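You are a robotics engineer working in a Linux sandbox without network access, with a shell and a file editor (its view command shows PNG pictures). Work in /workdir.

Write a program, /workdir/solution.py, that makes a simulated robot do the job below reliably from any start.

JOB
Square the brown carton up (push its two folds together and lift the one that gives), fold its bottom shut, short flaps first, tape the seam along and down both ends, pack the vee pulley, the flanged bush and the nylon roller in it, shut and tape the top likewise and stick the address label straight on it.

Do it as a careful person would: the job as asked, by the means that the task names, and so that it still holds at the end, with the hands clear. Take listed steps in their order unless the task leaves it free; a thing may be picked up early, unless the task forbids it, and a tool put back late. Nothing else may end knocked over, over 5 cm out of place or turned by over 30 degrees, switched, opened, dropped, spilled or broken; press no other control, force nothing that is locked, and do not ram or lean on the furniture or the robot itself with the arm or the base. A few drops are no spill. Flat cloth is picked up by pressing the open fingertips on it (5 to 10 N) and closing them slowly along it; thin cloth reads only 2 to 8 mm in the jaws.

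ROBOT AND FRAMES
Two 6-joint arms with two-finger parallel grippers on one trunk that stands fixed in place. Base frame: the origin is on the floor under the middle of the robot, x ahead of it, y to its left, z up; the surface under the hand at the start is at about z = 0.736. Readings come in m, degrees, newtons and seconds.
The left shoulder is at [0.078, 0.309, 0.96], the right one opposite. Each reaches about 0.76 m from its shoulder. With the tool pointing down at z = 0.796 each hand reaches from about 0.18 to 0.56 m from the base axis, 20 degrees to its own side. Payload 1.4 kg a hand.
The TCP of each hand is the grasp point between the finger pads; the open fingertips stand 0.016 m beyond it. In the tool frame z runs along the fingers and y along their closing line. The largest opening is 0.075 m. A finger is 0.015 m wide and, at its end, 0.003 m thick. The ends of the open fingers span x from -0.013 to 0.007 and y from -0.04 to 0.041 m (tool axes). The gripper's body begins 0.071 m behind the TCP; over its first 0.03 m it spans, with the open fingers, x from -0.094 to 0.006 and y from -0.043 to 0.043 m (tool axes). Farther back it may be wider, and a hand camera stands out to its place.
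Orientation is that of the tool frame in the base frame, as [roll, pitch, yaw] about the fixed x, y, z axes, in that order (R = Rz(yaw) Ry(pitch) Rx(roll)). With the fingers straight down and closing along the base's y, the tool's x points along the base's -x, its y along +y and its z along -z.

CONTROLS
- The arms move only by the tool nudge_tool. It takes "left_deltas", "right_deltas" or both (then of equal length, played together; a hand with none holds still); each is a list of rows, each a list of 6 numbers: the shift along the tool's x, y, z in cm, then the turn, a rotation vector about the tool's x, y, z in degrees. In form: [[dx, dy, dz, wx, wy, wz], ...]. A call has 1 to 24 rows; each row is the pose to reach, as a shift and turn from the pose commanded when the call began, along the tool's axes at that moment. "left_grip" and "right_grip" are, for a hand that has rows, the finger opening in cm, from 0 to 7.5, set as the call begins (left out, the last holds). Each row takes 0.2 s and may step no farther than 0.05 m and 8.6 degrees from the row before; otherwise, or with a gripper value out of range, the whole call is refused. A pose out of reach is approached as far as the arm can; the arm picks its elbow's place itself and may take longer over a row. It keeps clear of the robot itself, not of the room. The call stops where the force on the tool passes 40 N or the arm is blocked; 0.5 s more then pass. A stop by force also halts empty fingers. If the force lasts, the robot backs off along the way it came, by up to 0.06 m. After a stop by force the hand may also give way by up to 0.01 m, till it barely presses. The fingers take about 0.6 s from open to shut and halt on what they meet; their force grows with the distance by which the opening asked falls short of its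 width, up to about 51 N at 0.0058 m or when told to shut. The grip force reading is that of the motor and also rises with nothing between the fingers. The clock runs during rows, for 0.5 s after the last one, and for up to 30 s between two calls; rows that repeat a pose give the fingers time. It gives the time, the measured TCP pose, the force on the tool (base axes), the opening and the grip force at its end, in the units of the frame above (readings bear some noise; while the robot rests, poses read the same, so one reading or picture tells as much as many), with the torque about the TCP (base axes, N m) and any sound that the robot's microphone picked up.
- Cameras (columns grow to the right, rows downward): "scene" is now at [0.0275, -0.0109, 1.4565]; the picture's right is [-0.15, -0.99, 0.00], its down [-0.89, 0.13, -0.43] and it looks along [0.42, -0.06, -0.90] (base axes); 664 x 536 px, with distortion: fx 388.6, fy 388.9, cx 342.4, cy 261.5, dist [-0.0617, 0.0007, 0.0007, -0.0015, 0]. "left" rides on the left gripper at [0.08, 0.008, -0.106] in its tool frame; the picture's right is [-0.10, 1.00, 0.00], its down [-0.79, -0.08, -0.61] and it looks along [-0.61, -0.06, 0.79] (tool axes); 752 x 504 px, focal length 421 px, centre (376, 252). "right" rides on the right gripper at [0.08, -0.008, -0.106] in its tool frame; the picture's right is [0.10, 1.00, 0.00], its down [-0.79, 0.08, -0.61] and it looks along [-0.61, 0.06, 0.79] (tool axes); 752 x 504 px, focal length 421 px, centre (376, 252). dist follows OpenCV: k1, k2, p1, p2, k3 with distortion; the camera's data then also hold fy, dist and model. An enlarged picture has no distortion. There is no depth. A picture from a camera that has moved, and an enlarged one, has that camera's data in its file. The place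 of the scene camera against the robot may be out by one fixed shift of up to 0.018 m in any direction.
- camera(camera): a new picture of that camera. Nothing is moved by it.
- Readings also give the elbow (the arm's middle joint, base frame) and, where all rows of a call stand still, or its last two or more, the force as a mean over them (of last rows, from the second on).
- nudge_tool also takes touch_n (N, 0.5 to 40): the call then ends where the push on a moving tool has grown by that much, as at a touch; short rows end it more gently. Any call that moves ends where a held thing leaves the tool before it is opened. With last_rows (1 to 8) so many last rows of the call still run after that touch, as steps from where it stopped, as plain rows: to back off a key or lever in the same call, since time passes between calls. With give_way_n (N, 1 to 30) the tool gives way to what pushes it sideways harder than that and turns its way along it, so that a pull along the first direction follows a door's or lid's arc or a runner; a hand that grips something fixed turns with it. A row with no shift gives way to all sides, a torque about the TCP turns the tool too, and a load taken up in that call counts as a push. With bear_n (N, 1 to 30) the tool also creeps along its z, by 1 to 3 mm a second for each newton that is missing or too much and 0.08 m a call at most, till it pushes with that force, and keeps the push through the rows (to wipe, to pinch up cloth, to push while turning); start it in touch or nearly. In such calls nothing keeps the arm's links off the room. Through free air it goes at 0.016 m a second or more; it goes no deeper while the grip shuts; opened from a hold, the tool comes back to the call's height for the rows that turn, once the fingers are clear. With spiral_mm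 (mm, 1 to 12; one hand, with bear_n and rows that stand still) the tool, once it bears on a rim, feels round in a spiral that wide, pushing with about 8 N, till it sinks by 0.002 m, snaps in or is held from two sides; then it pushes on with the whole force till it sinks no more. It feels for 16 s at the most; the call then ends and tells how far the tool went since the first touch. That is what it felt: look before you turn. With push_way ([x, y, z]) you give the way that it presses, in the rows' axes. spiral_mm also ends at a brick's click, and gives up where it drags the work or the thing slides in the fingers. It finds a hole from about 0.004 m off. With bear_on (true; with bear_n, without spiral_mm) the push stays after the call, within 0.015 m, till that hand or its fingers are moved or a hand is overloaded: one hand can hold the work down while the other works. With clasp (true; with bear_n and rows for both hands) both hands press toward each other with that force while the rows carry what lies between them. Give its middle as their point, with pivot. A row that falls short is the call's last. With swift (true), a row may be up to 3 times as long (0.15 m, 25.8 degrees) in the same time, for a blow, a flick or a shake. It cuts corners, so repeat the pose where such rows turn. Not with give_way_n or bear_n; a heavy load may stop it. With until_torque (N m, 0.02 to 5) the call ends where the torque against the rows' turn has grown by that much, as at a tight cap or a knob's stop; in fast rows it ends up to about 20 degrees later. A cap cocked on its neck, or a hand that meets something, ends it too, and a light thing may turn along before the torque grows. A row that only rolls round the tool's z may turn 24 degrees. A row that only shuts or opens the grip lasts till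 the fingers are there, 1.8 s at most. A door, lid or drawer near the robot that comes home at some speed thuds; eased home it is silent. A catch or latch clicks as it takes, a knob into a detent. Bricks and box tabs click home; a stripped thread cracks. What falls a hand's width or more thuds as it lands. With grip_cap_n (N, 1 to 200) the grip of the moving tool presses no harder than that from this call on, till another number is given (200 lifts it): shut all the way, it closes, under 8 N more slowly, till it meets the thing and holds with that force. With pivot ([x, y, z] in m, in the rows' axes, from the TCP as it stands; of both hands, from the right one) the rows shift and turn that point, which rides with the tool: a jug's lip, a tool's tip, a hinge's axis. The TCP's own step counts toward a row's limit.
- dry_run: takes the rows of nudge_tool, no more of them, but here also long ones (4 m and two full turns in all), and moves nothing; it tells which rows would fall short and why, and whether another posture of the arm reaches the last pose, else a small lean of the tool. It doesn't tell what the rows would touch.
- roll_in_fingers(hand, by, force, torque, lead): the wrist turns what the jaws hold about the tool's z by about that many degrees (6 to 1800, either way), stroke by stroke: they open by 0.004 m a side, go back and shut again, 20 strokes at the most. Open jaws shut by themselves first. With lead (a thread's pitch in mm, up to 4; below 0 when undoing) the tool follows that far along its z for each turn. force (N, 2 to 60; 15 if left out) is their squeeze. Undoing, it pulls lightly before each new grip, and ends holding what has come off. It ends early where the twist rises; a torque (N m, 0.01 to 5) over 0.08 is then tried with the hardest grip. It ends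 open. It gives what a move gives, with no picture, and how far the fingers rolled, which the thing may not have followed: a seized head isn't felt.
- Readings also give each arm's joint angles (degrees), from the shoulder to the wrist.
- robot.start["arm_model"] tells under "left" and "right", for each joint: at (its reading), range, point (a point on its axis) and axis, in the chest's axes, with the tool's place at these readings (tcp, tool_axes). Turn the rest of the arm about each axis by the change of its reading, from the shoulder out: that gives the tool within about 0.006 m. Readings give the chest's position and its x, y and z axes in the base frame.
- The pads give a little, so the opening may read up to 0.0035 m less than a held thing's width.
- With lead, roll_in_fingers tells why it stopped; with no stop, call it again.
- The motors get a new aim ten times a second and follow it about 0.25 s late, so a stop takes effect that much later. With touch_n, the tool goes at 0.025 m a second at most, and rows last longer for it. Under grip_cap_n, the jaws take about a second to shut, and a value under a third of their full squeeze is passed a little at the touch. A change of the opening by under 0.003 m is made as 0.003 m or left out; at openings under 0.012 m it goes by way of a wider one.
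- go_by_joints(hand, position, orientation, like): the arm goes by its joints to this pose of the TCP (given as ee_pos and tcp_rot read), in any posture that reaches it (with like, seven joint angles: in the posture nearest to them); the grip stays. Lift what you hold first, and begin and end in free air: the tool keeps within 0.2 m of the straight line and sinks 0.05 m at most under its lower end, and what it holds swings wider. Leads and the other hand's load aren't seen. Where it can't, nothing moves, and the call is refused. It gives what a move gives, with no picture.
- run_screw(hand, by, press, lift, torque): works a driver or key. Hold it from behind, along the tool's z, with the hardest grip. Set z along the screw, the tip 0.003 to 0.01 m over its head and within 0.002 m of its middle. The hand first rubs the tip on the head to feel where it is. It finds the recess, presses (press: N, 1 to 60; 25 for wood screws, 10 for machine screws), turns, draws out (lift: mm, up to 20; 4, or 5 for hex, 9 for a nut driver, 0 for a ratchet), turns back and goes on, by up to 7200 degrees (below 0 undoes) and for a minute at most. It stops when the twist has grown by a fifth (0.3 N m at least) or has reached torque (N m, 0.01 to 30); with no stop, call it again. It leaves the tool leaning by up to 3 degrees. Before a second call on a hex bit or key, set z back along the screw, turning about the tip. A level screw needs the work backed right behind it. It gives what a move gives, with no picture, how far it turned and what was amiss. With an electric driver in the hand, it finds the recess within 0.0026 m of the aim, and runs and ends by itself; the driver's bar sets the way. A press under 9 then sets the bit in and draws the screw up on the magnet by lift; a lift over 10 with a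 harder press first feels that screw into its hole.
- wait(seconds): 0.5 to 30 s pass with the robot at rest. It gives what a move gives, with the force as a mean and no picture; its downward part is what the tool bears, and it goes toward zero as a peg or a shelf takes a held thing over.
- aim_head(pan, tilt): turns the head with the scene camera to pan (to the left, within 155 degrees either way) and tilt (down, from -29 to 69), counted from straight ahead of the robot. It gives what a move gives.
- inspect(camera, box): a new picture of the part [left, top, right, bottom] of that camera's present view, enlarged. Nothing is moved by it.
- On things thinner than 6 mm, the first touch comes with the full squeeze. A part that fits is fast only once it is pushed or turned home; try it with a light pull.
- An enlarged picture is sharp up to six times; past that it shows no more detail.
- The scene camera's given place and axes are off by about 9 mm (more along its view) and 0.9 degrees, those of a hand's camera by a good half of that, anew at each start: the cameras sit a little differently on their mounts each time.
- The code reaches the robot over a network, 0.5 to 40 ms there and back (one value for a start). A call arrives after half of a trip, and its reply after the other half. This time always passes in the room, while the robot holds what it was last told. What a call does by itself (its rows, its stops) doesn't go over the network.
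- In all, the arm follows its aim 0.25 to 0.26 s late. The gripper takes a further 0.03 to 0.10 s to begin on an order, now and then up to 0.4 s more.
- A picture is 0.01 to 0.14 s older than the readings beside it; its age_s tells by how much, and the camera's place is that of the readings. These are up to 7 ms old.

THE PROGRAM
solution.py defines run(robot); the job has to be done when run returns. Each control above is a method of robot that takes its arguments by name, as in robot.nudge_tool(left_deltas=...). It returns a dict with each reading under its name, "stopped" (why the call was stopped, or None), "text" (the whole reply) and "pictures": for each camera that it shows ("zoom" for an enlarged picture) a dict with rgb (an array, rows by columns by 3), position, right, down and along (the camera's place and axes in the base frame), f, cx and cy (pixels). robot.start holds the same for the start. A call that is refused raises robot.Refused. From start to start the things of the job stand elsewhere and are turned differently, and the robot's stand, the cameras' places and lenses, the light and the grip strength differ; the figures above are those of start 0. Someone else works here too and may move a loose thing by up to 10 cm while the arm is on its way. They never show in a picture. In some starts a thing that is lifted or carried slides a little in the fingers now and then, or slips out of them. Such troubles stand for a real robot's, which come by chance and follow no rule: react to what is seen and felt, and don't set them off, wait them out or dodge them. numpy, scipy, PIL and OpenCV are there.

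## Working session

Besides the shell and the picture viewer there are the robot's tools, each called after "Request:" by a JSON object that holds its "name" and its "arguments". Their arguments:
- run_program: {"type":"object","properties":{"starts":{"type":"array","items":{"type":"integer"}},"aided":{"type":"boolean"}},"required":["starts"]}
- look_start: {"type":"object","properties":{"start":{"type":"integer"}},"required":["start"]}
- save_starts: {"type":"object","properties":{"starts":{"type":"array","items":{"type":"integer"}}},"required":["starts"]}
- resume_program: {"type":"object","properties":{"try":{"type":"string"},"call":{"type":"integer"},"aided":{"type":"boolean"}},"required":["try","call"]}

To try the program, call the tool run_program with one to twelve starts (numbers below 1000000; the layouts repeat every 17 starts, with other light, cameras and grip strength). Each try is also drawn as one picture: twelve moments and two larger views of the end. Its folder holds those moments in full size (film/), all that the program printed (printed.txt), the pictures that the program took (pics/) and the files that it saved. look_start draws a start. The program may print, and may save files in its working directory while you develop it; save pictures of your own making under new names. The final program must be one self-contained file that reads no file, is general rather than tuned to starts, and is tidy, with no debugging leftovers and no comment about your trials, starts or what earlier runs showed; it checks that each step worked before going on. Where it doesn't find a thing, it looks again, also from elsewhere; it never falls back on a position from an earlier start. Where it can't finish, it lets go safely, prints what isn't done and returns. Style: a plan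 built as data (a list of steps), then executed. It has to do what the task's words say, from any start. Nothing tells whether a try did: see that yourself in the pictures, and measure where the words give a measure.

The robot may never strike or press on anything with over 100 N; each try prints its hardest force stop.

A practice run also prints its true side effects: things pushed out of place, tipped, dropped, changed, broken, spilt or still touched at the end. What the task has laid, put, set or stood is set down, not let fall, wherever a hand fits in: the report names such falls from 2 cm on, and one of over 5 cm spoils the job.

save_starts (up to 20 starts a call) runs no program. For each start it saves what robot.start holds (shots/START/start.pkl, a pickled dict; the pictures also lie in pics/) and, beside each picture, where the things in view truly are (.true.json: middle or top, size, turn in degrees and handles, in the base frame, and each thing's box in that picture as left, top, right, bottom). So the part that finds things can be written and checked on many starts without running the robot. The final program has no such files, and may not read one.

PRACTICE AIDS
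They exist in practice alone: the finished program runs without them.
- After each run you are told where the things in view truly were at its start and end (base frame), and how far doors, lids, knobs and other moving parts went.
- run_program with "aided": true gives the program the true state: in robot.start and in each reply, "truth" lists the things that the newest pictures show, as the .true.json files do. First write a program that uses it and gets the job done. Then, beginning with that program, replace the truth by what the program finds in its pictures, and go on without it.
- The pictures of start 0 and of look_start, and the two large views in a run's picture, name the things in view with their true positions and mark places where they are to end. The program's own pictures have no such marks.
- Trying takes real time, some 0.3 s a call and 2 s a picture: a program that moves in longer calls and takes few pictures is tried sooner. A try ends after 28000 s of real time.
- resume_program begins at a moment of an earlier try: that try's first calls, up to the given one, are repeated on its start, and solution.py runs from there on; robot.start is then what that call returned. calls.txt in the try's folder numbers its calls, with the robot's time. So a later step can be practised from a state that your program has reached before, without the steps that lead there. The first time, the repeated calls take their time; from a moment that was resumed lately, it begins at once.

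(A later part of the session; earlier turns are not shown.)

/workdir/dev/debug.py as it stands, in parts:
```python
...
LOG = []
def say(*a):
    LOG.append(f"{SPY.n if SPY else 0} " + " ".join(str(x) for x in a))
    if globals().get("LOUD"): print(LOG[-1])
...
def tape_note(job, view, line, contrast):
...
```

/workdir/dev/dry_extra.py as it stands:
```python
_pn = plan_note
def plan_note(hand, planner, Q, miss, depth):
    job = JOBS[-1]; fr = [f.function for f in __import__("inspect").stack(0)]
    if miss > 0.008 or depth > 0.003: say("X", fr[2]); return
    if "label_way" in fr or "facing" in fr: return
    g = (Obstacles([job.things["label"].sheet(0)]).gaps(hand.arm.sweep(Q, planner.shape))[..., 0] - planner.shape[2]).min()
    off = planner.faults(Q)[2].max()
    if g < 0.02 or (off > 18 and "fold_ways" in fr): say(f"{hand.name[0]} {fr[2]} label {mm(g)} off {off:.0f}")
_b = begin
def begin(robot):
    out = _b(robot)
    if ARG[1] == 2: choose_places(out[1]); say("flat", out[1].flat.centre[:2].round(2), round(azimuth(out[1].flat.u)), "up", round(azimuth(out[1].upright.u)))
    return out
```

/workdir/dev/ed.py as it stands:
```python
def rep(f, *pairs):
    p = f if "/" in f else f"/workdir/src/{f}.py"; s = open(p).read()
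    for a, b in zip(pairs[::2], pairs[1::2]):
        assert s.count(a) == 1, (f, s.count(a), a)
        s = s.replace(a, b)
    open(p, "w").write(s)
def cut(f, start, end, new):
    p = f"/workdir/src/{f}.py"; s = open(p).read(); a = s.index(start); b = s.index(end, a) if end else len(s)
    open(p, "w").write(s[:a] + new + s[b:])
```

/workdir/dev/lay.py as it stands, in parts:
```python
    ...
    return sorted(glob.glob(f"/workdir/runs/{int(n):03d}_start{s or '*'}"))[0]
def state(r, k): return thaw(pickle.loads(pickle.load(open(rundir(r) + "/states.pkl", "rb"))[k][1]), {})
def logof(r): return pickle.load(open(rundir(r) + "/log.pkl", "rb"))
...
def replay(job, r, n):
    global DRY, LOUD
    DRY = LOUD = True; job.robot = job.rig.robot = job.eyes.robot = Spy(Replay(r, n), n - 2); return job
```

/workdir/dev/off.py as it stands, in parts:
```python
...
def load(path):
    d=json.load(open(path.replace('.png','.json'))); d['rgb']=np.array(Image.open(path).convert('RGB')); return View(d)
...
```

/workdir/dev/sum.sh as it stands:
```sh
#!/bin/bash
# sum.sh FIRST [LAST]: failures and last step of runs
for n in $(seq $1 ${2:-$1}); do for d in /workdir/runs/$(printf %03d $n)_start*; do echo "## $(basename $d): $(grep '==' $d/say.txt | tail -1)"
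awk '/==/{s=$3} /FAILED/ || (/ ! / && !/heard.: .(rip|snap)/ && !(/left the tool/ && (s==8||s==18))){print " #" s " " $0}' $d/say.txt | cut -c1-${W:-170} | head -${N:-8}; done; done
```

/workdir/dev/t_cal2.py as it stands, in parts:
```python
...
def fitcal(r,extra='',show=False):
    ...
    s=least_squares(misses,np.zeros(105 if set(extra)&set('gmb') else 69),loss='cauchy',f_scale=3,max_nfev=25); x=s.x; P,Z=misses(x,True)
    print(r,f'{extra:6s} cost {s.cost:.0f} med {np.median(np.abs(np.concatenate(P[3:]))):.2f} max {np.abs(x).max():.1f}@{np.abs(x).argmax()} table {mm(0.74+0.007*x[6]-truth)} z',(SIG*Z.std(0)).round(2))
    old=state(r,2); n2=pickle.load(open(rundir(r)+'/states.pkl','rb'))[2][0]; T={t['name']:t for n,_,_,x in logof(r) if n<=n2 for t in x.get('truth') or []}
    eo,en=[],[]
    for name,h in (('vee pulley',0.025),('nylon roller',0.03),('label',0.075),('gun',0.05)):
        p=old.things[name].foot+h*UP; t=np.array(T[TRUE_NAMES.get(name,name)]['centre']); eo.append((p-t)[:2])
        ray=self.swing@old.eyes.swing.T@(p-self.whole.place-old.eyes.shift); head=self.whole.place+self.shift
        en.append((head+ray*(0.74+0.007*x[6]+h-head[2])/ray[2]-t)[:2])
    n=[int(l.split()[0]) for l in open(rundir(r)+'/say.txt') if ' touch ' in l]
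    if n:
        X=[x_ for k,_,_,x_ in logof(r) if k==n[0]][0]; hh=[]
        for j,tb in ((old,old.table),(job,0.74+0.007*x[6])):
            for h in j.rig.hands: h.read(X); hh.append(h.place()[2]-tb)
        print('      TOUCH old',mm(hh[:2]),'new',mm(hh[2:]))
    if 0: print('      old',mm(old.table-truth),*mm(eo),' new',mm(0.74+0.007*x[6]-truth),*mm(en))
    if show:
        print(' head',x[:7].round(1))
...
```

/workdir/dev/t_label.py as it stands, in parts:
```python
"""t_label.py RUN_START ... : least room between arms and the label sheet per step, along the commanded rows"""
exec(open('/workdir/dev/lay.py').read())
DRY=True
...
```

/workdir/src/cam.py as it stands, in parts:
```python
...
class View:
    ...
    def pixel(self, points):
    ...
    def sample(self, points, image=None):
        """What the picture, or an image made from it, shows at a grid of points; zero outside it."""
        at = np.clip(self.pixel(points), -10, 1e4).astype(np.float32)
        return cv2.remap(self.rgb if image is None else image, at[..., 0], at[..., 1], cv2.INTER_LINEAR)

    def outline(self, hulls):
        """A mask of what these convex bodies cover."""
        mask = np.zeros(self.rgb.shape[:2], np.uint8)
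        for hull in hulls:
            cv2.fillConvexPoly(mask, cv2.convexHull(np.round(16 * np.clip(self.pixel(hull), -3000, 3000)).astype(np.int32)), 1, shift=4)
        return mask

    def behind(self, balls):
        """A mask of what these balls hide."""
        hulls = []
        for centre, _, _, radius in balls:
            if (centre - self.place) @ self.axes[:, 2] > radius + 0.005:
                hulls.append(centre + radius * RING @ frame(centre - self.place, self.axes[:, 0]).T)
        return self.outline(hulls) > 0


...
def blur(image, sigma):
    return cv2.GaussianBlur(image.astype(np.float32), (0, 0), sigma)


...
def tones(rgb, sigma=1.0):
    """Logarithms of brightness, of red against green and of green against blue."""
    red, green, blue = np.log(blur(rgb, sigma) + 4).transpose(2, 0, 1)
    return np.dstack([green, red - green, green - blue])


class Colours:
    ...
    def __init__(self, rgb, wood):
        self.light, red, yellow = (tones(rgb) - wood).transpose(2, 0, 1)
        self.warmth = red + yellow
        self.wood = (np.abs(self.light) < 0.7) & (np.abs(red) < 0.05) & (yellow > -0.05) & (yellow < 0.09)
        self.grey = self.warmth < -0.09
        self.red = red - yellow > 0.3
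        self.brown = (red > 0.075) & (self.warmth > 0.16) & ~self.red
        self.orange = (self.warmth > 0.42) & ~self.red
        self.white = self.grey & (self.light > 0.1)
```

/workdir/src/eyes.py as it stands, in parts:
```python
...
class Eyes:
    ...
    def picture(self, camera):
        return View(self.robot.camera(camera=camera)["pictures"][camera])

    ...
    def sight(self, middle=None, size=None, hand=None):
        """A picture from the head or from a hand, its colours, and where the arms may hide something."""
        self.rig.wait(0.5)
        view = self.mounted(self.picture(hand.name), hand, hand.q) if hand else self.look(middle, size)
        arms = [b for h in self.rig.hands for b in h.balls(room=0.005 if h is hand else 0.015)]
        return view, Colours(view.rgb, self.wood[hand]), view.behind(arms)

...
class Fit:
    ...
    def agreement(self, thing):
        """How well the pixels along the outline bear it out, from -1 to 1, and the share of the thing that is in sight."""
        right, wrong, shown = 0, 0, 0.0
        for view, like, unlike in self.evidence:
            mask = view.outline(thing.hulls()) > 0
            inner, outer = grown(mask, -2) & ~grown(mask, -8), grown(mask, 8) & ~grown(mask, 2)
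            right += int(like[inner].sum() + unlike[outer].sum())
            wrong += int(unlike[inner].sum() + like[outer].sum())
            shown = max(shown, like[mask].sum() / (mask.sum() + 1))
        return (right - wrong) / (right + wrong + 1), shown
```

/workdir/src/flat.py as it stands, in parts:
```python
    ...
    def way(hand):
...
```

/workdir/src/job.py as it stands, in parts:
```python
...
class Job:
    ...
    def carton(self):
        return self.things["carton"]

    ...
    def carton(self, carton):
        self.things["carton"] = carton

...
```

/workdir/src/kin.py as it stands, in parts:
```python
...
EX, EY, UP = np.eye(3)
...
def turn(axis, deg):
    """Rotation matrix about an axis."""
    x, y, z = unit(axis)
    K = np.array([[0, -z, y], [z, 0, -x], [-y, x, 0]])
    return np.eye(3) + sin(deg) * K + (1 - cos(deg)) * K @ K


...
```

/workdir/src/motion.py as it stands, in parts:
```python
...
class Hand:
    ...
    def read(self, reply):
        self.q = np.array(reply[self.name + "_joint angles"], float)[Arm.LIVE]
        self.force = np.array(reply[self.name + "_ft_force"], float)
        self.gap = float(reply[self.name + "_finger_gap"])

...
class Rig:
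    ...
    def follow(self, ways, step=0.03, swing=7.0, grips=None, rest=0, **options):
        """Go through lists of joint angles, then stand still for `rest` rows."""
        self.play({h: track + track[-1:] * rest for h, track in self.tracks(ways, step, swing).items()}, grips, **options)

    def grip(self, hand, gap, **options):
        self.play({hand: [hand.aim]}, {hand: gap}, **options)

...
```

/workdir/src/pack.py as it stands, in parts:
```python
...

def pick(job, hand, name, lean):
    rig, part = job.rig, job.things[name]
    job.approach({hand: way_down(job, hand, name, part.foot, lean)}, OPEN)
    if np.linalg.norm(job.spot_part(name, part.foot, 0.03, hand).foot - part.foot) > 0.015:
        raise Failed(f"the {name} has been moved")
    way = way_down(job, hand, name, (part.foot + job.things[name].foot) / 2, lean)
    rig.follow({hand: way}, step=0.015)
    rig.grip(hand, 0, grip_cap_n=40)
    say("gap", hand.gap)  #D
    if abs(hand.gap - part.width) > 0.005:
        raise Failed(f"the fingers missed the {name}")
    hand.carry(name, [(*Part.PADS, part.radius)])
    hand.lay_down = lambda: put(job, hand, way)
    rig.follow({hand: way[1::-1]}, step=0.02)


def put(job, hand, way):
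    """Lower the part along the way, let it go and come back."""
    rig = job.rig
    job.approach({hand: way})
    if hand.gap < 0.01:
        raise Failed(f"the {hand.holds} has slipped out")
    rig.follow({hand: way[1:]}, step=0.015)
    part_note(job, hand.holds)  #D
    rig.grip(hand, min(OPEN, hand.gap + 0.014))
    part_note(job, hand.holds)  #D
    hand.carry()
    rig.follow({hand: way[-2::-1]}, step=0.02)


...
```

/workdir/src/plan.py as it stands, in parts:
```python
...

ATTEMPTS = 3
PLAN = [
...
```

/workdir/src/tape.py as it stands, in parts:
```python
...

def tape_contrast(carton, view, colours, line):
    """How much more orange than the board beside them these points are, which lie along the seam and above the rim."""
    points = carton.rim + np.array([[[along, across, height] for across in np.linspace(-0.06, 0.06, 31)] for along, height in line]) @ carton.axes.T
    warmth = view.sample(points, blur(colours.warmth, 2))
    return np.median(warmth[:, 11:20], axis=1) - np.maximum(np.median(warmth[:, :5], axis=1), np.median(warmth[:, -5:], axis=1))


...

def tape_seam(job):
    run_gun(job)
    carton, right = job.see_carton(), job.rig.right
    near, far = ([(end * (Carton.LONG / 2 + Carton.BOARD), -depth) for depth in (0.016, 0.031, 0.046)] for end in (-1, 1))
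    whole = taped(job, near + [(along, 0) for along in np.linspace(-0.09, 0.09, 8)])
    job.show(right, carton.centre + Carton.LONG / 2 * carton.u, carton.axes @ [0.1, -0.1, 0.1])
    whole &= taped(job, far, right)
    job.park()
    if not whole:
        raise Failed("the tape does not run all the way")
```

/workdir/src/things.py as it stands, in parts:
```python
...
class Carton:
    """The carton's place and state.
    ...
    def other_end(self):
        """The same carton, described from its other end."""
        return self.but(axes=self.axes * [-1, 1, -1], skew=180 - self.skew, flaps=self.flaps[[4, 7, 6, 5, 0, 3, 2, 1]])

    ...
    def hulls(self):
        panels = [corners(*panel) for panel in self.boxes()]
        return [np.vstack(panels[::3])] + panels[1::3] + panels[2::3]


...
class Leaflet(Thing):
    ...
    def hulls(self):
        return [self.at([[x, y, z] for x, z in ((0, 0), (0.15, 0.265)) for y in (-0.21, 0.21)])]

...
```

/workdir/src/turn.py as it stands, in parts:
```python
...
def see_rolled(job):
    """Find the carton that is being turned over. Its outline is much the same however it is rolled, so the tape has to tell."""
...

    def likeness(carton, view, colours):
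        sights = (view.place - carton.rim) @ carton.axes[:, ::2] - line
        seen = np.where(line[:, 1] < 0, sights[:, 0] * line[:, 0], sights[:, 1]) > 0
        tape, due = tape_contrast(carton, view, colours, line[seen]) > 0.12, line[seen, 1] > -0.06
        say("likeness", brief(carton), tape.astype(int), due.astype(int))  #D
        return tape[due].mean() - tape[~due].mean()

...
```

```bash
cd /workdir && cat > dev/t_tapecol.py <<'E'
exec(open('/workdir/dev/lay.py').read())
import re
for d in sorted(glob.glob('/workdir/runs/08[234]_start*')+glob.glob('/workdir/runs/079_start12')):
    r=d.split('/')[-1].replace('start','')
    L=open(d+'/say.txt').read().split('\n'); S=pickle.load(open(d+'/states.pkl','rb'))
    for i,l in enumerate(L):
        m=re.match(r'(\d+) tape \[(.*)\]',l)
        if not m or len(m[2].split())<5: continue
        n=int(m[1]); k=max(j for j in S if S[j][0]<n)
        job=replay(state(r,k),r,n); LOUD=False
        c=re.search(r'\[([^\]]*)\] az=(\S+) nz=\S+ th=(\d+)',L[i-1]); C=Carton([float(v) for v in c[1].split()],turn(UP,float(c[2])),float(c[3]))
        view,col,_=job.eyes.sight(C.rim,0.4)
        line=[(-0.1085,-dp) for dp in (0.016,0.031,0.046,0.085)]+[(-0.09,0),(0,0)]
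        P=C.rim+np.array([[[a,x,h] for x in np.linspace(-.06,.06,31)] for a,h in line])@C.axes.T
        T=view.sample(P,blur(tones(view.rgb),2))
        D=np.median(T[:,11:20],axis=1)-(np.median(T[:,:5],axis=1)+np.median(T[:,-5:],axis=1))/2
        print(r,n,'light',(100*D[:,0]).round().astype(int),'red',(100*D[:,1]).round().astype(int),'yel',(100*D[:,2]).round().astype(int))
E
python3 dev/t_tapecol.py
```

```text
079_12 339 light [ -2   1   3  -2  -8 -10] red [ 7  0  0  0 18 17] yel [13  1  0 -1 25 24]
079_12 410 light [-3 -2 -1  0 -5 -9] red [16 15 15  0 16 17] yel [30 28 27  0 18 25]
079_12 646 light [ -7  -3  -6  -6  -4 -10] red [16 16 16 17 15 17] yel [32 30 31 24 15 24]
082_11 350 light [-10  -8  -7  -2  -2 -10] red [19 19 18 -1 16 18] yel [42 40 38 -1 17 27]
082_13 364 light [-2 -2 -2  2 -5 -7] red [18 18 18  0 17 17] yel [38 37 35  0 24 22]
082_13 610 light [-3  3  6  2 -7 -8] red [16 14 13 11 17 17] yel [33 28 22 14 21 22]
082_7 345 light [  1   1   2  -3   4 -12] red [15 15 14  0 11 18] yel [26 26 25  0 10 32]
082_7 581 light [  5  11   5  -2   6 -11] red [13 11 11 13  8 17] yel [24 17 15 15  4 26]
082_8 348 light [  3   3   3  -4  -5 -12] red [11 11 12  0 15 18] yel [15 16 17  0 20 32]
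082_8 611 light [  8  12  10  -7  -5 -12] red [11 10  9 12 13 17] yel [16 13 10 14 14 27]
083_11 411 light [-10  -7  -7  -1  -3  -9] red [19 18 18  0 15 18] yel [38 37 37 -1 16 26]
083_11 638 light [ -6   1  -2  -7   0 -10] red [17 16 13 16 14 17] yel [34 27 25 22 10 23]
083_14 363 light [  4   7   7   5  -4 -10] red [14 14 14  0 15 18] yel [24 23 24  0 21 28]
083_14 618 light [ -8  -3  -1   8 -10 -10] red [17 15 14 10 17 17] yel [29 24 23 12 25 26]
083_15 405 light [ 10  13  14   3   3 -11] red [11 10  9  0 11 18] yel [14 11  7  0  9 31]
083_15 659 light [ 8 12  8 -4  4 -9] red [11 11 10 12  9 17] yel [16 13 13 14  4 25]
083_16 332 light [-6 -5 -4  0 -4 -8] red [17 16 16  0 16 17] yel [33 31 30  0 17 24]
083_16 605 light [-6  1  2  8 -5 -8] red [17 15 14 12 14 17] yel [30 27 24 14 11 22]
084_0 378 light [17 18 18  0  3 -9] red [ 7  6  6  0 11 16] yel [-2 -2 -3  0  9 27]
084_0 446 light [17 18 17 -2  2 -9] red [ 7  7  6  0 11 16] yel [-4 -4 -4 -1 10 28]
084_0 522 light [15 17 17 -2  0 -9] red [ 7  6  6  0 12 16] yel [-3 -4 -3  0 12 28]
084_1 392 light [  1   3   1  -1   1 -13] red [14 14 13  0 12 18] yel [26 24 24  0 11 30]
084_1 638 light [-1  4  6 14  4 -9] red [15 13 12  9  9 17] yel [27 24 21 11  4 26]
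084_14 360 light [  5   7   8   4  -5 -10] red [14 14 14  0 15 17] yel [24 24 23 -1 21 28]
084_14 589 light [  4   7   4  -2  -4 -10] red [14 13 11 14 14 17] yel [25 21 19 15 14 25]
084_2 354 light [-7 -6 -5  0 -6 -6] red [16 16 17 -1 16 16] yel [25 25 28 -1 21 19]
084_2 600 light [-8 -2  5 -4 -6 -6] red [19 18 16 15 16 17] yel [43 39 33 21 16 21]
084_3 335 light [ -1   3   4   2  -5 -10] red [14 13 13  0 16 17] yel [24 23 21  0 22 26]
084_3 581 light [ 2  7  4 12 -8 -8] red [13 12 10  8 15 16] yel [22 18 14  9 18 24]
084_4 390 light [ 10  10  12   5  -3 -10] red [12 12 12  0 14 17] yel [19 18 19 -1 18 27]
084_4 636 light [  7  10   8  -5  -3 -10] red [12 11 10 12 13 17] yel [18 15 13 13 12 24]
084_5 361 light [ 1  0  2  2  0 -4] red [16 16 16  0 15 15] yel [31 32 32 -1 14 15]
084_5 606 light [ 2 11 -2  7 -1 -6] red [16 14 13 13 13 15] yel [37 28 23 15 12 15]
084_6 369 light [ 2  4  5  2  2 -9] red [14 14 14  0 11 17] yel [22 23 24 -1  9 25]
084_6 626 light [ 3 12  6  1  8 -8] red [15 12 10 12  7 16] yel [25 19 14 14  0 19]
```

```bash
cd /workdir && python3 - <<'E'
exec(open("dev/ed.py").read())
rep("cam", "        self.warmth = red + yellow\n", "        self.redness, self.warmth = red, red + yellow\n",
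'''    def behind(self, balls):''', '''    def share(self, points):
        """The share of a convex body that lies within the picture."""
        whole = cv2.contourArea(cv2.convexHull(self.pixel(points).astype(np.float32)))
        return min(1, self.outline([points]).sum() / (whole + 1))

    def behind(self, balls):''')
rep("eyes", "shown = max(shown, like[mask].sum() / (mask.sum() + 1))", "shown = max(shown, view.share(np.vstack(thing.hulls())) * like[mask].sum() / (mask.sum() + 1))")
cut("tape", "def tape_contrast", "def tape_seam", '''def tape_at(carton, view, colours, line):
    """Which of these points, given along the seam and above the rim, are redder than the board on both sides of them."""
    points = carton.rim + np.array([[[along, across, height] for across in np.linspace(-0.06, 0.06, 31)] for along, height in line]) @ carton.axes.T
    red = view.sample(points, blur(colours.redness, 2))
    return np.median(red[:, 11:20], axis=1) - np.maximum(np.median(red[:, :5], axis=1), np.median(red[:, -5:], axis=1)) > 0.028


def taped(job, line, hand=None):
    """Whether the head or a hand sees tape all along that line."""
    view, colours, _ = job.eyes.sight(job.carton.rim, 0.4, hand)
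    tape_note(job, view, line, tape_at(job.carton, view, colours, line).astype(int))  #D
    return tape_at(job.carton, view, colours, line).all()


''')
rep("turn", "tape_contrast(carton, view, colours, line[seen]) > 0.12", "tape_at(carton, view, colours, line[seen])")
E
grep -n "tape_contrast" src/*.py dev/debug*.py; cat > dev/t_rolled.py <<'E'
exec(open('/workdir/dev/lay.py').read())
import re
def carton_of(l):
    c=re.search(r'\[([^\]]*)\] az=(\S+) nz=(\S+) th=(\d+)',l); return [float(v) for v in c[1].split()],float(c[2]),float(c[3])
for d in sorted(glob.glob('/workdir/runs/08[234]_start*')):
    r=d.split('/')[-1].replace('start','')
    L=open(d+'/say.txt').read().split('\n'); S=pickle.load(open(d+'/states.pkl','rb')); out=[]
    for k in (12,13,14):
        if k not in S: continue
        ns=[int(l.split()[0]) for l in L if ' likeness' in l]
        n=min(x for x in ns if x>S[k][0]) if k<14 else max(ns)
        job=replay(state(r,k),r,n); LOUD=False; LOG.clear()
        if k==14: job.carton=job.carton.other_end()
        want=job.carton.n[2]; see_rolled(job)
        sc=[]
        for l in LOG:
            if 'likeness' in l:
                a,b=[np.array(x.split(),int)>0 for x in re.findall(r'\[([01 ]*)\]',l)[-2:]]; sc.append(a[b].mean()-a[~b].mean())
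        sc=sorted(sc); out.append(f"{'ok' if abs(job.carton.n[2]-want)<.3 else 'BAD'} {sc[-1]:.2f}/{sc[-2]:.2f}")
    print(r,out)
E
python3 dev/t_rolled.py; awk '/== 15/,/== 16/' runs/084_start1/say.txt | cut -c1-250; sed -n '/== 2 /,/== 3/p' runs/084_start1/say.txt | head -12 | cut -c1-200
```

```text
082_11 ['ok 1.00/0.00', 'ok 1.00/0.15', 'ok 1.00/0.00']
082_13 ['ok 1.00/0.00', 'ok 1.00/0.15', 'ok 0.80/0.00']
082_7 ['ok 1.00/0.00', 'ok 1.00/0.15', 'ok 1.00/0.00']
082_8 ['ok 1.00/0.00', 'ok 1.00/0.15', 'ok 1.00/0.00']
083_11 ['ok 1.00/0.00', 'ok 1.00/0.15', 'ok 1.00/-0.20']
083_14 ['ok 1.00/0.00', 'ok 1.00/0.23', 'ok 0.80/0.00']
083_15 ['ok 1.00/0.00', 'ok 1.00/0.15', 'ok 1.00/-0.20']
083_16 ['ok 1.00/0.00', 'ok 1.00/0.15', 'ok 1.00/0.00']
084_0 []
084_1 ['ok 1.00/0.00', 'ok 1.00/0.15', 'ok 0.80/0.00']
084_14 ['ok 1.00/0.00', 'ok 1.00/0.23', 'ok 0.80/0.00']
084_2 ['ok 1.00/0.00', 'ok 1.00/0.15', 'ok 1.00/-0.20']
084_3 ['ok 1.00/0.00', 'ok 1.00/0.15', 'ok 0.80/-0.20']
084_4 ['ok 1.00/0.00', 'ok 1.00/0.23', 'ok 0.80/-0.20']
084_5 ['ok 1.00/0.00', 'ok 1.00/0.15', 'ok 0.80/-0.20']
084_6 ['ok 1.00/0.00', 'ok 1.00/0.54', 'ok 0.80/-0.20']
435 == 15 pack the vee pulley t=851
437 see carton a=1.00 s=0.98 [ 0.443 -0.08   0.795] az=-39 nz=0 th=90 [  0   0   0 -62] err [ 3 -2 -3] 0.5 th -0 fl [ 0  0 -1 -2]
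439 see vee pulley a=0.99 s=0.77 [0.38  0.176 0.745] 0 err [5 0] -0.0
442 see vee pulley a=0.94 s=0.38 [0.381 0.176 0.745] 0 err [6 0] -0.0
443 ! nudge_tool stopped=stopped in row 11 (left hand): the force on the tool passed its limit at 40 N (the reading {}
445 at failure [ 0.44  -0.078  0.798] az=-39 nz=0 th=90 [  0   0   1 -61] gaps 75 75 lag [ 0 -1  0] [ 0 -1  0]
446 FAILED an arm was stopped <- pack pick follow play
455 see carton a=0.99 s=0.98 [ 0.443 -0.08   0.795] az=-39 nz=0 th=90 [  0   0   0 -62] err [ 4 -2 -3] 0.5 th -0 fl [ 0  0 -1 -2]
457 see vee pulley a=0.99 s=0.77 [0.38  0.176 0.745] 0 err [5 0] -0.0
460 see vee pulley a=0.94 s=0.37 [0.38  0.176 0.745] 0 err [5 0] -0.0
462 gap 0.0532
465 vee pulley [0.492, -0.125, 0.773] tilt 0 [ 71  -3 -25]
466 vee pulley [0.492, -0.125, 0.772] tilt 4 [ 71  -3 -26]
471 see carton a=0.99 s=0.98 [ 0.444 -0.079  0.795] az=-39 nz=0 th=90 [  0   0   0 -62] err [ 4 -2 -4] 0.1 th -0 fl [ 0  0 -1 -2]
473 see vee pulley a=0.96 s=0.72 [ 0.497 -0.127  0.752] 0 err [ 5 -2] 0.0
473 == 16 pack the flanged bush t=902
95 == 2 make room for the carton t=134
97 see vee pulley a=0.99 s=0.78 [0.418 0.057 0.745] 0 err [4 0] 0.0
97 aside vee pulley left 30 [0.38  0.18  0.745]
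100 see vee pulley a=0.93 s=0.42 [0.419 0.058 0.745] 0 err [5 1] 0.0
102 gap 0.0
102 at failure [ 0.522 -0.227  0.755] az=-65 nz=90 th=2 [0 0 0 0] gaps 0 75 lag [-2  1 -3] [ 2 -1  0]
103 FAILED the fingers missed the vee pulley <- make_room put_aside pick
112 see vee pulley a=0.99 s=0.74 [0.346 0.043 0.745] 0 err [3 0] 0.0
112 aside vee pulley left 30 [0.38  0.18  0.745]
116 see vee pulley a=0.91 s=0.50 [0.346 0.043 0.745] 0 err [3 0] 0.0
118 gap 0.053
121 vee pulley [0.375, 0.176, 0.762] tilt 0 [-427    8  -37]
```

```bash
cd /workdir && python3 - <<'E'
exec(open("dev/lay.py").read())
for n,name,kw,x in logof("84_1"):
    if n in (440,441,443,444,461,462): print(n,name,x.get("stopped"),x["left_joint angles"],x["left_ft_force"],x["left_ee_pos"],len(kw.get("left_deltas",[])), [ (t["centre"],t["tilt"]) for t in x.get("truth",[]) if "pulley" in t["name"]])
E
```

```text
440 nudge_tool None [20.7, 2.6, 0.0, 135.4, 18.4, 89.4, 4.6] [-0.5, 1.8, 1.4] [0.3351, 0.1902, 0.8435] 9 [([0.375, 0.176, 0.762], 0)]
441 wait None [20.7, 2.8, 0.0, 135.4, 18.3, 89.4, 4.6] [0.2, -0.3, 0.7] [0.3353, 0.1903, 0.8431] 0 [([0.375, 0.176, 0.762], 0)]
443 nudge_tool stopped in row 11 (left hand): the force on the tool passed its limit at 40 N (the readings are from after the stop); the commanded pose is now the measured one [21.3, 22.4, 0.0, 153.1, -38.5, 89.7, 5.4] [-0.4, 1.1, 1.9] [0.3668, 0.1755, 0.7589] 11 [([0.375, 0.176, 0.762], 0)]
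444 go_by_joints None [21.3, 22.4, 0.0, 153.1, -38.5, 89.7, 5.4] [0.2, 0.2, 2.1] [0.3668, 0.1755, 0.7588] 0 [([0.375, 0.176, 0.762], 0)]
461 nudge_tool None [21.1, 22.3, 0.0, 153.9, -39.4, 89.1, 5.2] [-9.2, 2.1, 11.8] [0.3646, 0.1753, 0.7585] 11 [([0.375, 0.176, 0.762], 0)]
462 nudge_tool None [21.0, 22.9, 0.0, 153.3, -39.9, 89.4, 5.1] [-2.1, -0.1, 2.7] [0.3687, 0.1754, 0.7587] 1 [([0.374, 0.173, 0.762], 0)]
```

```bash
cd /workdir && mv dev/dry_extra.py dev/dry_label.py && python3 - <<'E'
exec(open("dev/ed.py").read())
rep("pack", '''    rig.follow({hand: way}, step=0.015)
    rig.grip(hand, 0''', '''    ease_down(rig, hand, way)
    rig.grip(hand, 0''',
'''    rig.follow({hand: way[1:]}, step=0.015)
    part_note''', '''    ease_down(rig, hand, way[1:])
    part_note''',
'''def pick(job''', '''def ease_down(rig, hand, way):
    rig.follow({hand: way[:-1]}, step=0.015)
    rig.follow({hand: way[-1:]}, step=0.007)


def pick(job''')
rep("plan", "ATTEMPTS = 3", "ATTEMPTS = 4")
E
python3 dev/dry.py 84_6:2 | cut -c1-300; python3 dev/build.py
```

```text
84_6:2 sim 1004 cpu 19 #2 | aside vee pulley left 30 [0.42  0.3   0.743] | aside nylon roller left 30 [0.32  0.18  0.743] | #3 | #4 | #5 | #6 | #7 | #8 | #9 | #10 | #11 | ARMS CLOSE 26 ['follow', 'roll', 'run_gun'] | #12 | #13 | plan left in clasp_ways: miss 0 depth -21 off 25 | #14 | #15 | #16 | #1
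```

Request:
{"name": "run_program", "arguments": {"starts": [23,32,20,25,17,21], "aided": true}}

```text
start 23: the program ran to its end; ended at 869 s after 448 calls; force stops 0; side effects: none; picture: runs/085_start23/film.png
truly, at the start (base frame, m): brown carton middle [0.444, -0.187, 0.735], turned -96.0 degrees; vee pulley middle [0.332, 0.139, 0.748], turned -128.0 degrees; brown carton inside top [0.403, -0.182, 0.812], turned -96.0 degrees; flanged bush middle [0.434, 0.184, 0.749], turned 146.0 degrees; nylon roller middle [0.451, 0.069, 0.75], turned -34.0 degrees; address label middle [0.555, 0.074, 0.809], turned -75.0 degrees; brown carton left bottom flap middle [0.366, -0.148, 0.742], turned to 0.0 degrees (shut 90.0, open 0.0); brown carton front bottom flap middle [0.359, -0.178, 0.735], turned to 0.0 degrees (shut 90.0, open 0.0); top nut middle [0.378, 0.557, 0.741], turned 94.0 degrees; die spring middle [0.485, 0.524, 0.759], turned -86.0 degrees; brown carton left wall middle [0.448, -0.157, 0.742], turned to 2.0 degrees (shut 90.0, open 0.0); brown carton back bottom flap middle [0.343, -0.327, 0.745], turned to 0.0 degrees (shut 90.0, open 0.0); brown carton back wall middle [0.429, -0.336, 0.745], turned to 178.0 degrees (shut 90.0, open 0.0); brown carton left top flap middle [0.53, -0.165, 0.742], turned to 0.0 degrees (shut 90.0, open 0.0); backing plate middle [0.468, 0.643, 0.744], turned -89.0 degrees; brown carton front top flap middle [0.53, -0.196, 0.735], turned to 0.0 degrees (shut 90.0, open 0.0)
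truly, at the end (base frame, m): brown carton middle [0.358, -0.135, 0.858], turned -52.0 degrees; vee pulley middle [0.392, 0.313, 0.748], turned -96.0 degrees; brown carton inside top [0.418, -0.087, 0.9], turned -52.0 degrees; flanged bush middle [0.434, 0.184, 0.749], turned 146.0 degrees; nylon roller middle [0.316, 0.189, 0.75], turned -66.0 degrees; address label middle [0.555, 0.074, 0.809], turned -75.0 degrees; red tape gun middle [0.489, -0.471, 0.763], turned 53.0 degrees; brown carton front bottom flap middle [0.379, -0.118, 0.933], turned to 44.4 degrees (shut 90.0, open 0.0)
truly, parts that move: brown carton left bottom flap turns from 90 (shut) to 0 (open) degrees: 0 at the start, -5.8 to 158 on the way, 96.1 at the end; brown carton front bottom flap turns from 90 (shut) to 0 (open) degrees: 0 at the start, 0 to 76.8 on the way, 44.4 at the end; brown carton left wall turns from 90 (shut) to 0 (open) degrees: 2 at the start, 2 to 135 on the way, 87.4 at the end; brown carton back bottom flap turns from 90 (shut) to 0 (open) degrees: 0 at the start, -19.6 to 72.9 on the way, 41.9 at the end; brown carton back wall turns from 90 (shut) to 0 (open) degrees: 178 at the start, 45 to 178 on the way, 92.6 at the end; brown carton left top flap turns from 90 (shut) to 0 (open) degrees: 0 at the start, -0.7 to 0 on the way, -0.7 at the end; brown carton front top flap turns from 90 (shut) to 0 (open) degrees: 0 at the start, 0 to 3.5 on the way, 0.4 at the end; brown carton back top flap turns from 90 (shut) to 0 (open) degrees: 0 at the start, 0 to 2.6 on the way, 1.4 at the end
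Could not fold the bottom's second long flap: the carton is not to be seen.

start 32: the program ran to its end; ended at 628 s after 360 calls; force stops 0; side effects: none; picture: runs/085_start32/film.png
truly, at the start (base frame, m): brown carton middle [0.494, -0.17, 0.745], turned -57.0 degrees; vee pulley middle [0.344, -0.015, 0.757], turned 47.0 degrees; brown carton inside top [0.459, -0.193, 0.822], turned -57.0 degrees; flanged bush middle [0.392, 0.083, 0.758], turned 37.0 degrees; nylon roller middle [0.347, 0.16, 0.759], turned 145.0 degrees; address label middle [0.556, 0.063, 0.818], turned -102.0 degrees; brown carton left bottom flap middle [0.409, -0.189, 0.752], turned to 0.0 degrees (shut 90.0, open 0.0); brown carton front bottom flap middle [0.422, -0.217, 0.745], turned to 0.0 degrees (shut 90.0, open 0.0); top nut middle [0.378, 0.483, 0.75], turned 93.0 degrees; brown carton left wall middle [0.478, -0.145, 0.752], turned to 2.0 degrees (shut 90.0, open 0.0); die spring middle [0.485, 0.448, 0.768], turned -87.0 degrees; brown carton back bottom flap middle [0.504, -0.343, 0.754], turned to 0.0 degrees (shut 90.0, open 0.0); strip guide middle [0.347, 0.637, 0.749], turned -81.0 degrees; backing plate middle [0.47, 0.567, 0.753], turned -90.0 degrees; brown carton left top flap middle [0.547, -0.1, 0.752], turned to 0.0 degrees (shut 90.0, open 0.0); brown carton front top flap middle [0.567, -0.123, 0.745], turned to 0.0 degrees (shut 90.0, open 0.0)
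truly, at the end (base frame, m): brown carton middle [0.33, -0.175, 0.867], turned -53.0 degrees; vee pulley middle [0.407, 0.28, 0.757], turned 85.0 degrees; brown carton inside top [0.391, -0.128, 0.909], turned -53.0 degrees; flanged bush middle [0.506, 0.301, 0.758], turned 71.0 degrees; nylon roller middle [0.347, 0.16, 0.759], turned 145.0 degrees; address label middle [0.556, 0.063, 0.818], turned -102.0 degrees; brown carton right bottom flap middle [0.468, -0.244, 0.95], turned to 0.2 degrees (shut 90.0, open 0.0); brown carton front bottom flap middle [0.33, -0.175, 0.954], turned to 0.4 degrees (shut 90.0, open 0.0); brown carton right wall middle [0.469, -0.244, 0.867], turned to 64.3 degrees (shut 90.0, open 0.0); red tape gun middle [0.536, -0.597, 0.772], turned 27.0 degrees; brown carton right top flap middle [0.468, -0.244, 0.785], turned to 0.8 degrees (shut 90.0, open 0.0); brown carton front top flap middle [0.33, -0.174, 0.781], turned to 1.4 degrees (shut 90.0, open 0.0); brown carton back bottom flap middle [0.482, -0.141, 0.953], turned to -4.7 degrees (shut 90.0, open 0.0)
truly, parts that move: brown carton left bottom flap turns from 90 (shut) to 0 (open) degrees: 0 at the start, 0 to 0 on the way, 0 at the end; brown carton front bottom flap turns from 90 (shut) to 0 (open) degrees: 0 at the start, 0 to 0.4 on the way, 0.4 at the end; brown carton left wall turns from 90 (shut) to 0 (open) degrees: 2 at the start, 2 to 117.4 on the way, 64.3 at the end; brown carton back bottom flap turns from 90 (shut) to 0 (open) degrees: 0 at the start, -22.2 to 2.8 on the way, -4.7 at the end; brown carton left top flap turns from 90 (shut) to 0 (open) degrees: 0 at the start, -0.5 to 0 on the way, -0.5 at the end; brown carton front top flap turns from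 90 (shut) to 0 (open) degrees: 0 at the start, 0 to 3.6 on the way, 1.4 at the end; brown carton back top flap turns from 90 (shut) to 0 (open) degrees: 0 at the start, 0 to 2.9 on the way, 1.3 at the end; brown carton back wall turns from 90 (shut) to 0 (open) degrees: 178 at the start, 62.6 to 178 on the way, 115.7 at the end
Could not set it square: the carton is not to be seen.

start 20: the program ran to its end; ended at 1264 s after 638 calls; force stops 0; side effects: none; picture: runs/085_start20/film.png
truly, at the start (base frame, m): brown carton middle [0.385, -0.142, 0.749], turned -52.0 degrees; vee pulley middle [0.491, 0.166, 0.761], turned -12.0 degrees; brown carton inside top [0.352, -0.168, 0.826], turned -52.0 degrees; flanged bush middle [0.367, 0.164, 0.762], turned -21.0 degrees; nylon roller middle [0.445, 0.047, 0.763], turned -92.0 degrees; address label middle [0.592, 0.098, 0.822], turned -95.0 degrees; brown carton left bottom flap middle [0.302, -0.169, 0.755], turned to 0.0 degrees (shut 90.0, open 0.0); brown carton front bottom flap middle [0.317, -0.195, 0.749], turned to 0.0 degrees (shut 90.0, open 0.0); brown carton left wall middle [0.367, -0.118, 0.755], turned to 2.0 degrees (shut 90.0, open 0.0); brown carton back bottom flap middle [0.409, -0.314, 0.758], turned to 0.0 degrees (shut 90.0, open 0.0); brown carton back wall middle [0.477, -0.261, 0.758], turned to 178.0 degrees (shut 90.0, open 0.0); brown carton left top flap middle [0.432, -0.068, 0.755], turned to 0.0 degrees (shut 90.0, open 0.0); brown carton front top flap middle [0.454, -0.089, 0.749], turned to 0.0 degrees (shut 90.0, open 0.0); brown carton back top flap middle [0.546, -0.208, 0.758], turned to 0.0 degrees (shut 90.0, open 0.0); label feeder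 middle [0.625, 0.095, 0.785], turned -95.0 degrees; die spring middle [0.504, 0.461, 0.772], turned -92.0 degrees
truly, at the end (base frame, m): brown carton middle [0.394, -0.135, 0.797], turned 134.0 degrees; nylon roller middle [0.413, -0.052, 0.77], turned -103.0 degrees; address label middle [0.474, -0.055, 0.847], turned -135.0 degrees; die spring middle [0.504, 0.461, 0.772], turned -92.0 degrees; punch block middle [0.597, 0.548, 0.761], turned -92.0 degrees; red tape gun middle [0.55, -0.608, 0.776], turned 6.0 degrees
truly, parts that move: brown carton left bottom flap turns from 90 (shut) to 0 (open) degrees: 0 at the start, -6 to 156.7 on the way, 89.7 at the end; brown carton front bottom flap turns from 90 (shut) to 0 (open) degrees: 0 at the start, -0.2 to 90.5 on the way, 90 at the end; brown carton left wall turns from 90 (shut) to 0 (open) degrees: 2 at the start, 2 to 135 on the way, 87.9 at the end; brown carton back bottom flap turns from 90 (shut) to 0 (open) degrees: 0 at the start, -22.8 to 90.5 on the way, 90 at the end; brown carton back wall turns from 90 (shut) to 0 (open) degrees: 178 at the start, 45 to 178 on the way, 92.1 at the end; brown carton left top flap turns from 90 (shut) to 0 (open) degrees: 0 at the start, -1.3 to 139.8 on the way, 90 at the end; brown carton front top flap turns from 90 (shut) to 0 (open) degrees: 0 at the start, -1.1 to 90.3 on the way, 90.2 at the end; brown carton back top flap turns from 90 (shut) to 0 (open) degrees: 0 at the start, -0.1 to 90.3 on the way, 90.3 at the end

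start 25: the program ran to its end; ended at 224 s after 162 calls; force stops 0; side effects: none; picture: runs/085_start25/film.png
truly, at the start (base frame, m): brown carton middle [0.426, -0.151, 0.732], turned -70.0 degrees; vee pulley middle [0.6, -0.032, 0.745], turned -5.0 degrees; brown carton inside top [0.386, -0.165, 0.809], turned -70.0 degrees; flanged bush middle [0.339, 0.172, 0.746], turned -66.0 degrees; nylon roller middle [0.383, 0.05, 0.747], turned 35.0 degrees; address label middle [0.515, 0.106, 0.806], turned -89.0 degrees; brown carton left bottom flap middle [0.338, -0.151, 0.739], turned to 0.0 degrees (shut 90.0, open 0.0); brown carton front bottom flap middle [0.344, -0.181, 0.732], turned to 0.0 degrees (shut 90.0, open 0.0); brown carton left wall middle [0.415, -0.123, 0.739], turned to 2.0 degrees (shut 90.0, open 0.0); brown carton left top flap middle [0.493, -0.095, 0.739], turned to 0.0 degrees (shut 90.0, open 0.0); brown carton back bottom flap middle [0.395, -0.321, 0.742], turned to 0.0 degrees (shut 90.0, open 0.0); brown carton front top flap middle [0.507, -0.122, 0.732], turned to 0.0 degrees (shut 90.0, open 0.0); brown carton back wall middle [0.477, -0.292, 0.742], turned to 178.0 degrees (shut 90.0, open 0.0); label feeder middle [0.548, 0.106, 0.768], turned -89.0 degrees; brown carton back top flap middle [0.558, -0.263, 0.742], turned to 0.0 degrees (shut 90.0, open 0.0); red tape gun middle [0.439, -0.491, 0.76], turned 14.0 degrees
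truly, at the end (base frame, m): brown carton middle [0.426, -0.151, 0.732], turned -70.0 degrees; vee pulley middle [0.6, -0.032, 0.745], turned -5.0 degrees; brown carton inside top [0.386, -0.165, 0.809], turned -70.0 degrees; flanged bush middle [0.339, 0.172, 0.746], turned -66.0 degrees; nylon roller middle [0.453, 0.056, 0.747], turned 35.0 degrees; address label middle [0.515, 0.106, 0.806], turned -89.0 degrees; red tape gun middle [0.439, -0.491, 0.76], turned 14.0 degrees; brown carton back bottom flap middle [0.395, -0.321, 0.742], turned to 0.0 degrees (shut 90.0, open 0.0)
truly, parts that move: brown carton left bottom flap turns from 90 (shut) to 0 (open) degrees: 0 at the start, 0 to 0 on the way, 0 at the end; brown carton front bottom flap turns from 90 (shut) to 0 (open) degrees: 0 at the start, 0 to 0 on the way, 0 at the end; brown carton left wall turns from 90 (shut) to 0 (open) degrees: 2 at the start, 2 to 2 on the way, 2 at the end; brown carton left top flap turns from 90 (shut) to 0 (open) degrees: 0 at the start, 0 to 0 on the way, 0 at the end; brown carton back bottom flap turns from 90 (shut) to 0 (open) degrees: 0 at the start, 0 to 0 on the way, 0 at the end; brown carton front top flap turns from 90 (shut) to 0 (open) degrees: 0 at the start, 0 to 0 on the way, 0 at the end; brown carton back wall turns from 90 (shut) to 0 (open) degrees: 178 at the start, 178 to 178 on the way, 178 at the end; brown carton back top flap turns from 90 (shut) to 0 (open) degrees: 0 at the start, 0 to 0 on the way, 0 at the end
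Could not make room for the carton: the nylon roller is out of reach.

start 17: the program ran to its end; ended at 1388 s after 692 calls; force stops 0; side effects: none; picture: runs/085_start17/film.png
truly, at the start (base frame, m): vee pulley middle [0.318, 0.02, 0.745], turned -1.0 degrees; brown carton inside top [0.32, -0.159, 0.81], turned -105.0 degrees; flanged bush middle [0.392, 0.043, 0.746], turned -118.0 degrees; nylon roller middle [0.286, 0.132, 0.747], turned 162.0 degrees; address label middle [0.454, 0.148, 0.806], turned -85.0 degrees; brown carton back wall middle [0.321, -0.315, 0.742], turned to 178.0 degrees (shut 90.0, open 0.0); brown carton back top flap middle [0.404, -0.338, 0.742], turned to 0.0 degrees (shut 90.0, open 0.0); brown carton back bottom flap middle [0.238, -0.292, 0.742], turned to 0.0 degrees (shut 90.0, open 0.0); brown carton left wall middle [0.369, -0.142, 0.74], turned to 2.0 degrees (shut 90.0, open 0.0); brown carton front top flap middle [0.444, -0.194, 0.733], turned to 0.0 degrees (shut 90.0, open 0.0); brown carton left top flap middle [0.448, -0.164, 0.74], turned to 0.0 degrees (shut 90.0, open 0.0); top nut middle [0.36, 0.481, 0.738], turned 87.0 degrees; brown carton front bottom flap middle [0.278, -0.148, 0.733], turned to 0.0 degrees (shut 90.0, open 0.0); brown carton left bottom flap middle [0.289, -0.12, 0.74], turned to 0.0 degrees (shut 90.0, open 0.0); die spring middle [0.463, 0.437, 0.756], turned -93.0 degrees; strip guide middle [0.343, 0.637, 0.737], turned -87.0 degrees
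truly, at the end (base frame, m): brown carton middle [0.347, -0.173, 0.781], turned 136.0 degrees; nylon roller middle [0.362, -0.09, 0.754], turned -146.0 degrees; address label middle [0.424, -0.092, 0.833], turned -132.0 degrees; die spring middle [0.463, 0.437, 0.756], turned -93.0 degrees; red tape gun middle [0.385, -0.555, 0.76], turned -1.0 degrees; headed punch middle [0.556, 0.497, 0.769], turned -93.0 degrees; punch block middle [0.557, 0.522, 0.745], turned -93.0 degrees; label feeder middle [0.487, 0.15, 0.769], turned -85.0 degrees
truly, parts that move: brown carton back wall turns from 90 (shut) to 0 (open) degrees: 178 at the start, 45 to 178 on the way, 92.2 at the end; brown carton back top flap turns from 90 (shut) to 0 (open) degrees: 0 at the start, -0.9 to 87.2 on the way, 87.2 at the end; brown carton back bottom flap turns from 90 (shut) to 0 (open) degrees: 0 at the start, -18.3 to 90.4 on the way, 90 at the end; brown carton left wall turns from 90 (shut) to 0 (open) degrees: 2 at the start, 2 to 135 on the way, 87.8 at the end; brown carton front top flap turns from 90 (shut) to 0 (open) degrees: 0 at the start, -1.1 to 90.3 on the way, 90.2 at the end; brown carton left top flap turns from 90 (shut) to 0 (open) degrees: 0 at the start, -1.3 to 139.8 on the way, 89.9 at the end; brown carton front bottom flap turns from 90 (shut) to 0 (open) degrees: 0 at the start, -0.2 to 90.5 on the way, 90 at the end; brown carton left bottom flap turns from 90 (shut) to 0 (open) degrees: 0 at the start, -4.5 to 157.5 on the way, 89.7 at the end

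start 21: the program ran to its end; ended at 1420 s after 723 calls; force stops 0; side effects: none; picture: runs/085_start21/film.png
truly, at the start (base frame, m): brown carton middle [0.47, -0.172, 0.739], turned -72.0 degrees; vee pulley middle [0.386, 0.186, 0.751], turned 57.0 degrees; brown carton inside top [0.43, -0.185, 0.816], turned -72.0 degrees; flanged bush middle [0.326, 0.038, 0.752], turned -100.0 degrees; nylon roller middle [0.331, -0.042, 0.753], turned -72.0 degrees; address label middle [0.488, 0.109, 0.812], turned -93.0 degrees; brown carton left bottom flap middle [0.383, -0.168, 0.746], turned to 0.0 degrees (shut 90.0, open 0.0); brown carton front bottom flap middle [0.388, -0.198, 0.739], turned to 0.0 degrees (shut 90.0, open 0.0); brown carton left wall middle [0.461, -0.143, 0.746], turned to 2.0 degrees (shut 90.0, open 0.0); label feeder middle [0.521, 0.107, 0.775], turned -93.0 degrees; brown carton back bottom flap middle [0.433, -0.341, 0.748], turned to 0.0 degrees (shut 90.0, open 0.0); brown carton left top flap middle [0.54, -0.118, 0.746], turned to 0.0 degrees (shut 90.0, open 0.0); brown carton front top flap middle [0.553, -0.146, 0.739], turned to 0.0 degrees (shut 90.0, open 0.0); brown carton back wall middle [0.516, -0.315, 0.748], turned to 178.0 degrees (shut 90.0, open 0.0); brown carton back top flap middle [0.598, -0.289, 0.748], turned to 0.0 degrees (shut 90.0, open 0.0); die spring middle [0.45, 0.416, 0.762], turned -85.0 degrees
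truly, at the end (base frame, m): brown carton middle [0.359, -0.209, 0.787], turned 133.0 degrees; nylon roller middle [0.377, -0.123, 0.76], turned -78.0 degrees; address label middle [0.439, -0.13, 0.837], turned -138.0 degrees; red tape gun middle [0.509, -0.627, 0.766], turned 6.0 degrees; brown carton front top flap middle [0.387, -0.183, 0.835], turned to 90.2 degrees (shut 90.0, open 0.0)
truly, parts that move: brown carton left bottom flap turns from 90 (shut) to 0 (open) degrees: 0 at the start, -3.6 to 157.4 on the way, 89.7 at the end; brown carton front bottom flap turns from 90 (shut) to 0 (open) degrees: 0 at the start, -0.6 to 90.5 on the way, 90 at the end; brown carton left wall turns from 90 (shut) to 0 (open) degrees: 2 at the start, 2 to 135 on the way, 87.6 at the end; brown carton back bottom flap turns from 90 (shut) to 0 (open) degrees: 0 at the start, -20.6 to 90.5 on the way, 90 at the end; brown carton left top flap turns from 90 (shut) to 0 (open) degrees: 0 at the start, -0.9 to 139.8 on the way, 90 at the end; brown carton front top flap turns from 90 (shut) to 0 (open) degrees: 0 at the start, -2 to 90.3 on the way, 90.2 at the end; brown carton back wall turns from 90 (shut) to 0 (open) degrees: 178 at the start, 45 to 178 on the way, 92.4 at the end; brown carton back top flap turns from 90 (shut) to 0 (open) degrees: 0 at the start, -0.9 to 90.3 on the way, 90.3 at the end
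```

```bash
cd /workdir && N=7 dev/sum.sh 85; grep -h "see carton" runs/085_start23/say.txt | awk '{printf "%s:%s,%s ",$1,$4,$5}'; echo; grep -h "see carton" runs/085_start32/say.txt | awk '{printf "%s:%s,%s ",$1,$4,$5}'
```

```text
## 085_start17: 690 == 25 end t=1385
## 085_start20: 636 == 25 end t=1261
## 085_start21: 721 == 25 end t=1417
 #2 106 FAILED the fingers missed the flanged bush <- make_room put_aside pick
 #2 145 ! nudge_tool stopped=stopped in row 5 (left hand): the held thing left the tool; the commanded pose is now the  {}
 #2 148 FAILED an arm was stopped <- make_room put_aside put approach travel follow play
## 085_start23: 279 == 10 fold the bottom's second long flap t=542
 #10 339 FAILED the carton is not to be seen <- crease_long look first_that_works
 #10 374 FAILED the carton is not to be seen <- crease_long carton_ready look first_that_works
 #10 409 FAILED the carton is not to be seen <- crease_long carton_ready look first_that_works
 #10 444 FAILED the carton is not to be seen <- crease_long carton_ready look first_that_works
## 085_start25: 97 == 2 make room for the carton t=139
 #2 108 FAILED the fingers missed the nylon roller <- make_room put_aside pick
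 #2 123 FAILED the nylon roller is out of reach <- make_room put_aside pick way_down first_that_works
 #2 138 FAILED the nylon roller is out of reach <- make_room put_aside pick way_down first_that_works
 #2 153 FAILED the nylon roller is out of reach <- make_room put_aside pick way_down first_that_works
## 085_start32: 218 == 6 set it square t=368
 #2 125 FAILED the fingers missed the vee pulley <- make_room put_aside pick
 #6 251 FAILED the carton is not to be seen <- set_square look first_that_works
 #6 286 FAILED the carton is not to be seen <- set_square look first_that_works
 #6 321 FAILED the carton is not to be seen <- set_square look first_that_works
 #6 356 FAILED the carton is not to be seen <- set_square look first_that_works
81:a=0.98,s=0.98 136:a=0.98,s=0.98 138:a=0.98,s=0.98 145:a=0.97,s=0.98 162:a=0.98,s=0.96 171:a=0.97,s=0.90 184:a=0.78,s=0.58 186:a=0.79,s=0.58 200:a=0.81,s=0.57 218:a=0.80,s=0.58 241:a=0.84,s=0.69 243:a=0.84,s=0.71 251:a=0.81,s=0.57 269:a=0.70,s=0.68 272:a=1.00,s=0.03 277:a=0.86,s=0.34 281:a=0.70,s=0.68 284:a=0.95,s=0.05 289:a=0.87,s=0.36 308:a=0.49,s=0.80 311:a=0.99,s=0.03 316:a=0.99,s=0.00 321:a=0.54,s=0.69 326:a=0.00,s=0.00 331:a=0.95,s=0.00 336:a=0.58,s=0.23 343:a=0.47,s=0.81 346:a=1.00,s=0.03 351:a=0.98,s=0.00 356:a=0.54,s=0.69 361:a=0.00,s=0.00 366:a=0.98,s=0.00 371:a=0.56,s=0.21 378:a=0.49,s=0.83 381:a=1.00,s=0.03 386:a=0.98,s=0.00 391:a=0.56,s=0.68 396:a=0.00,s=0.00 401:a=0.91,s=0.00 406:a=0.59,s=0.23 413:a=0.49,s=0.81 416:a=0.99,s=0.03 421:a=0.98,s=0.00 426:a=0.54,s=0.69 431:a=0.00,s=0.00 436:a=0.94,s=0.00 441:a=0.58,s=0.21 
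81:a=0.95,s=0.98 157:a=0.95,s=0.98 159:a=0.95,s=0.98 166:a=0.95,s=0.98 172:a=0.96,s=0.98 189:a=0.98,s=0.97 198:a=0.98,s=0.94 211:a=0.74,s=0.62 215:a=0.98,s=0.43 220:a=0.74,s=0.62 223:a=0.00,s=0.00 228:a=0.81,s=0.07 233:a=0.93,s=0.16 238:a=0.99,s=0.00 243:a=0.99,s=0.10 248:a=0.30,s=0.17 255:a=0.72,s=0.60 258:a=0.00,s=0.00 263:a=0.81,s=0.07 268:a=0.94,s=0.16 273:a=1.00,s=0.00 278:a=0.98,s=0.10 283:a=0.34,s=0.16 290:a=0.71,s=0.60 293:a=0.00,s=0.00 298:a=0.81,s=0.07 303:a=0.94,s=0.16 308:a=1.00,s=0.00 313:a=0.99,s=0.10 318:a=0.57,s=0.20 325:a=0.73,s=0.73 328:a=0.00,s=0.00 333:a=0.79,s=0.07 338:a=0.95,s=0.16 343:a=0.99,s=0.00 348:a=0.99,s=0.11 353:a=0.36,s=0.16 
```

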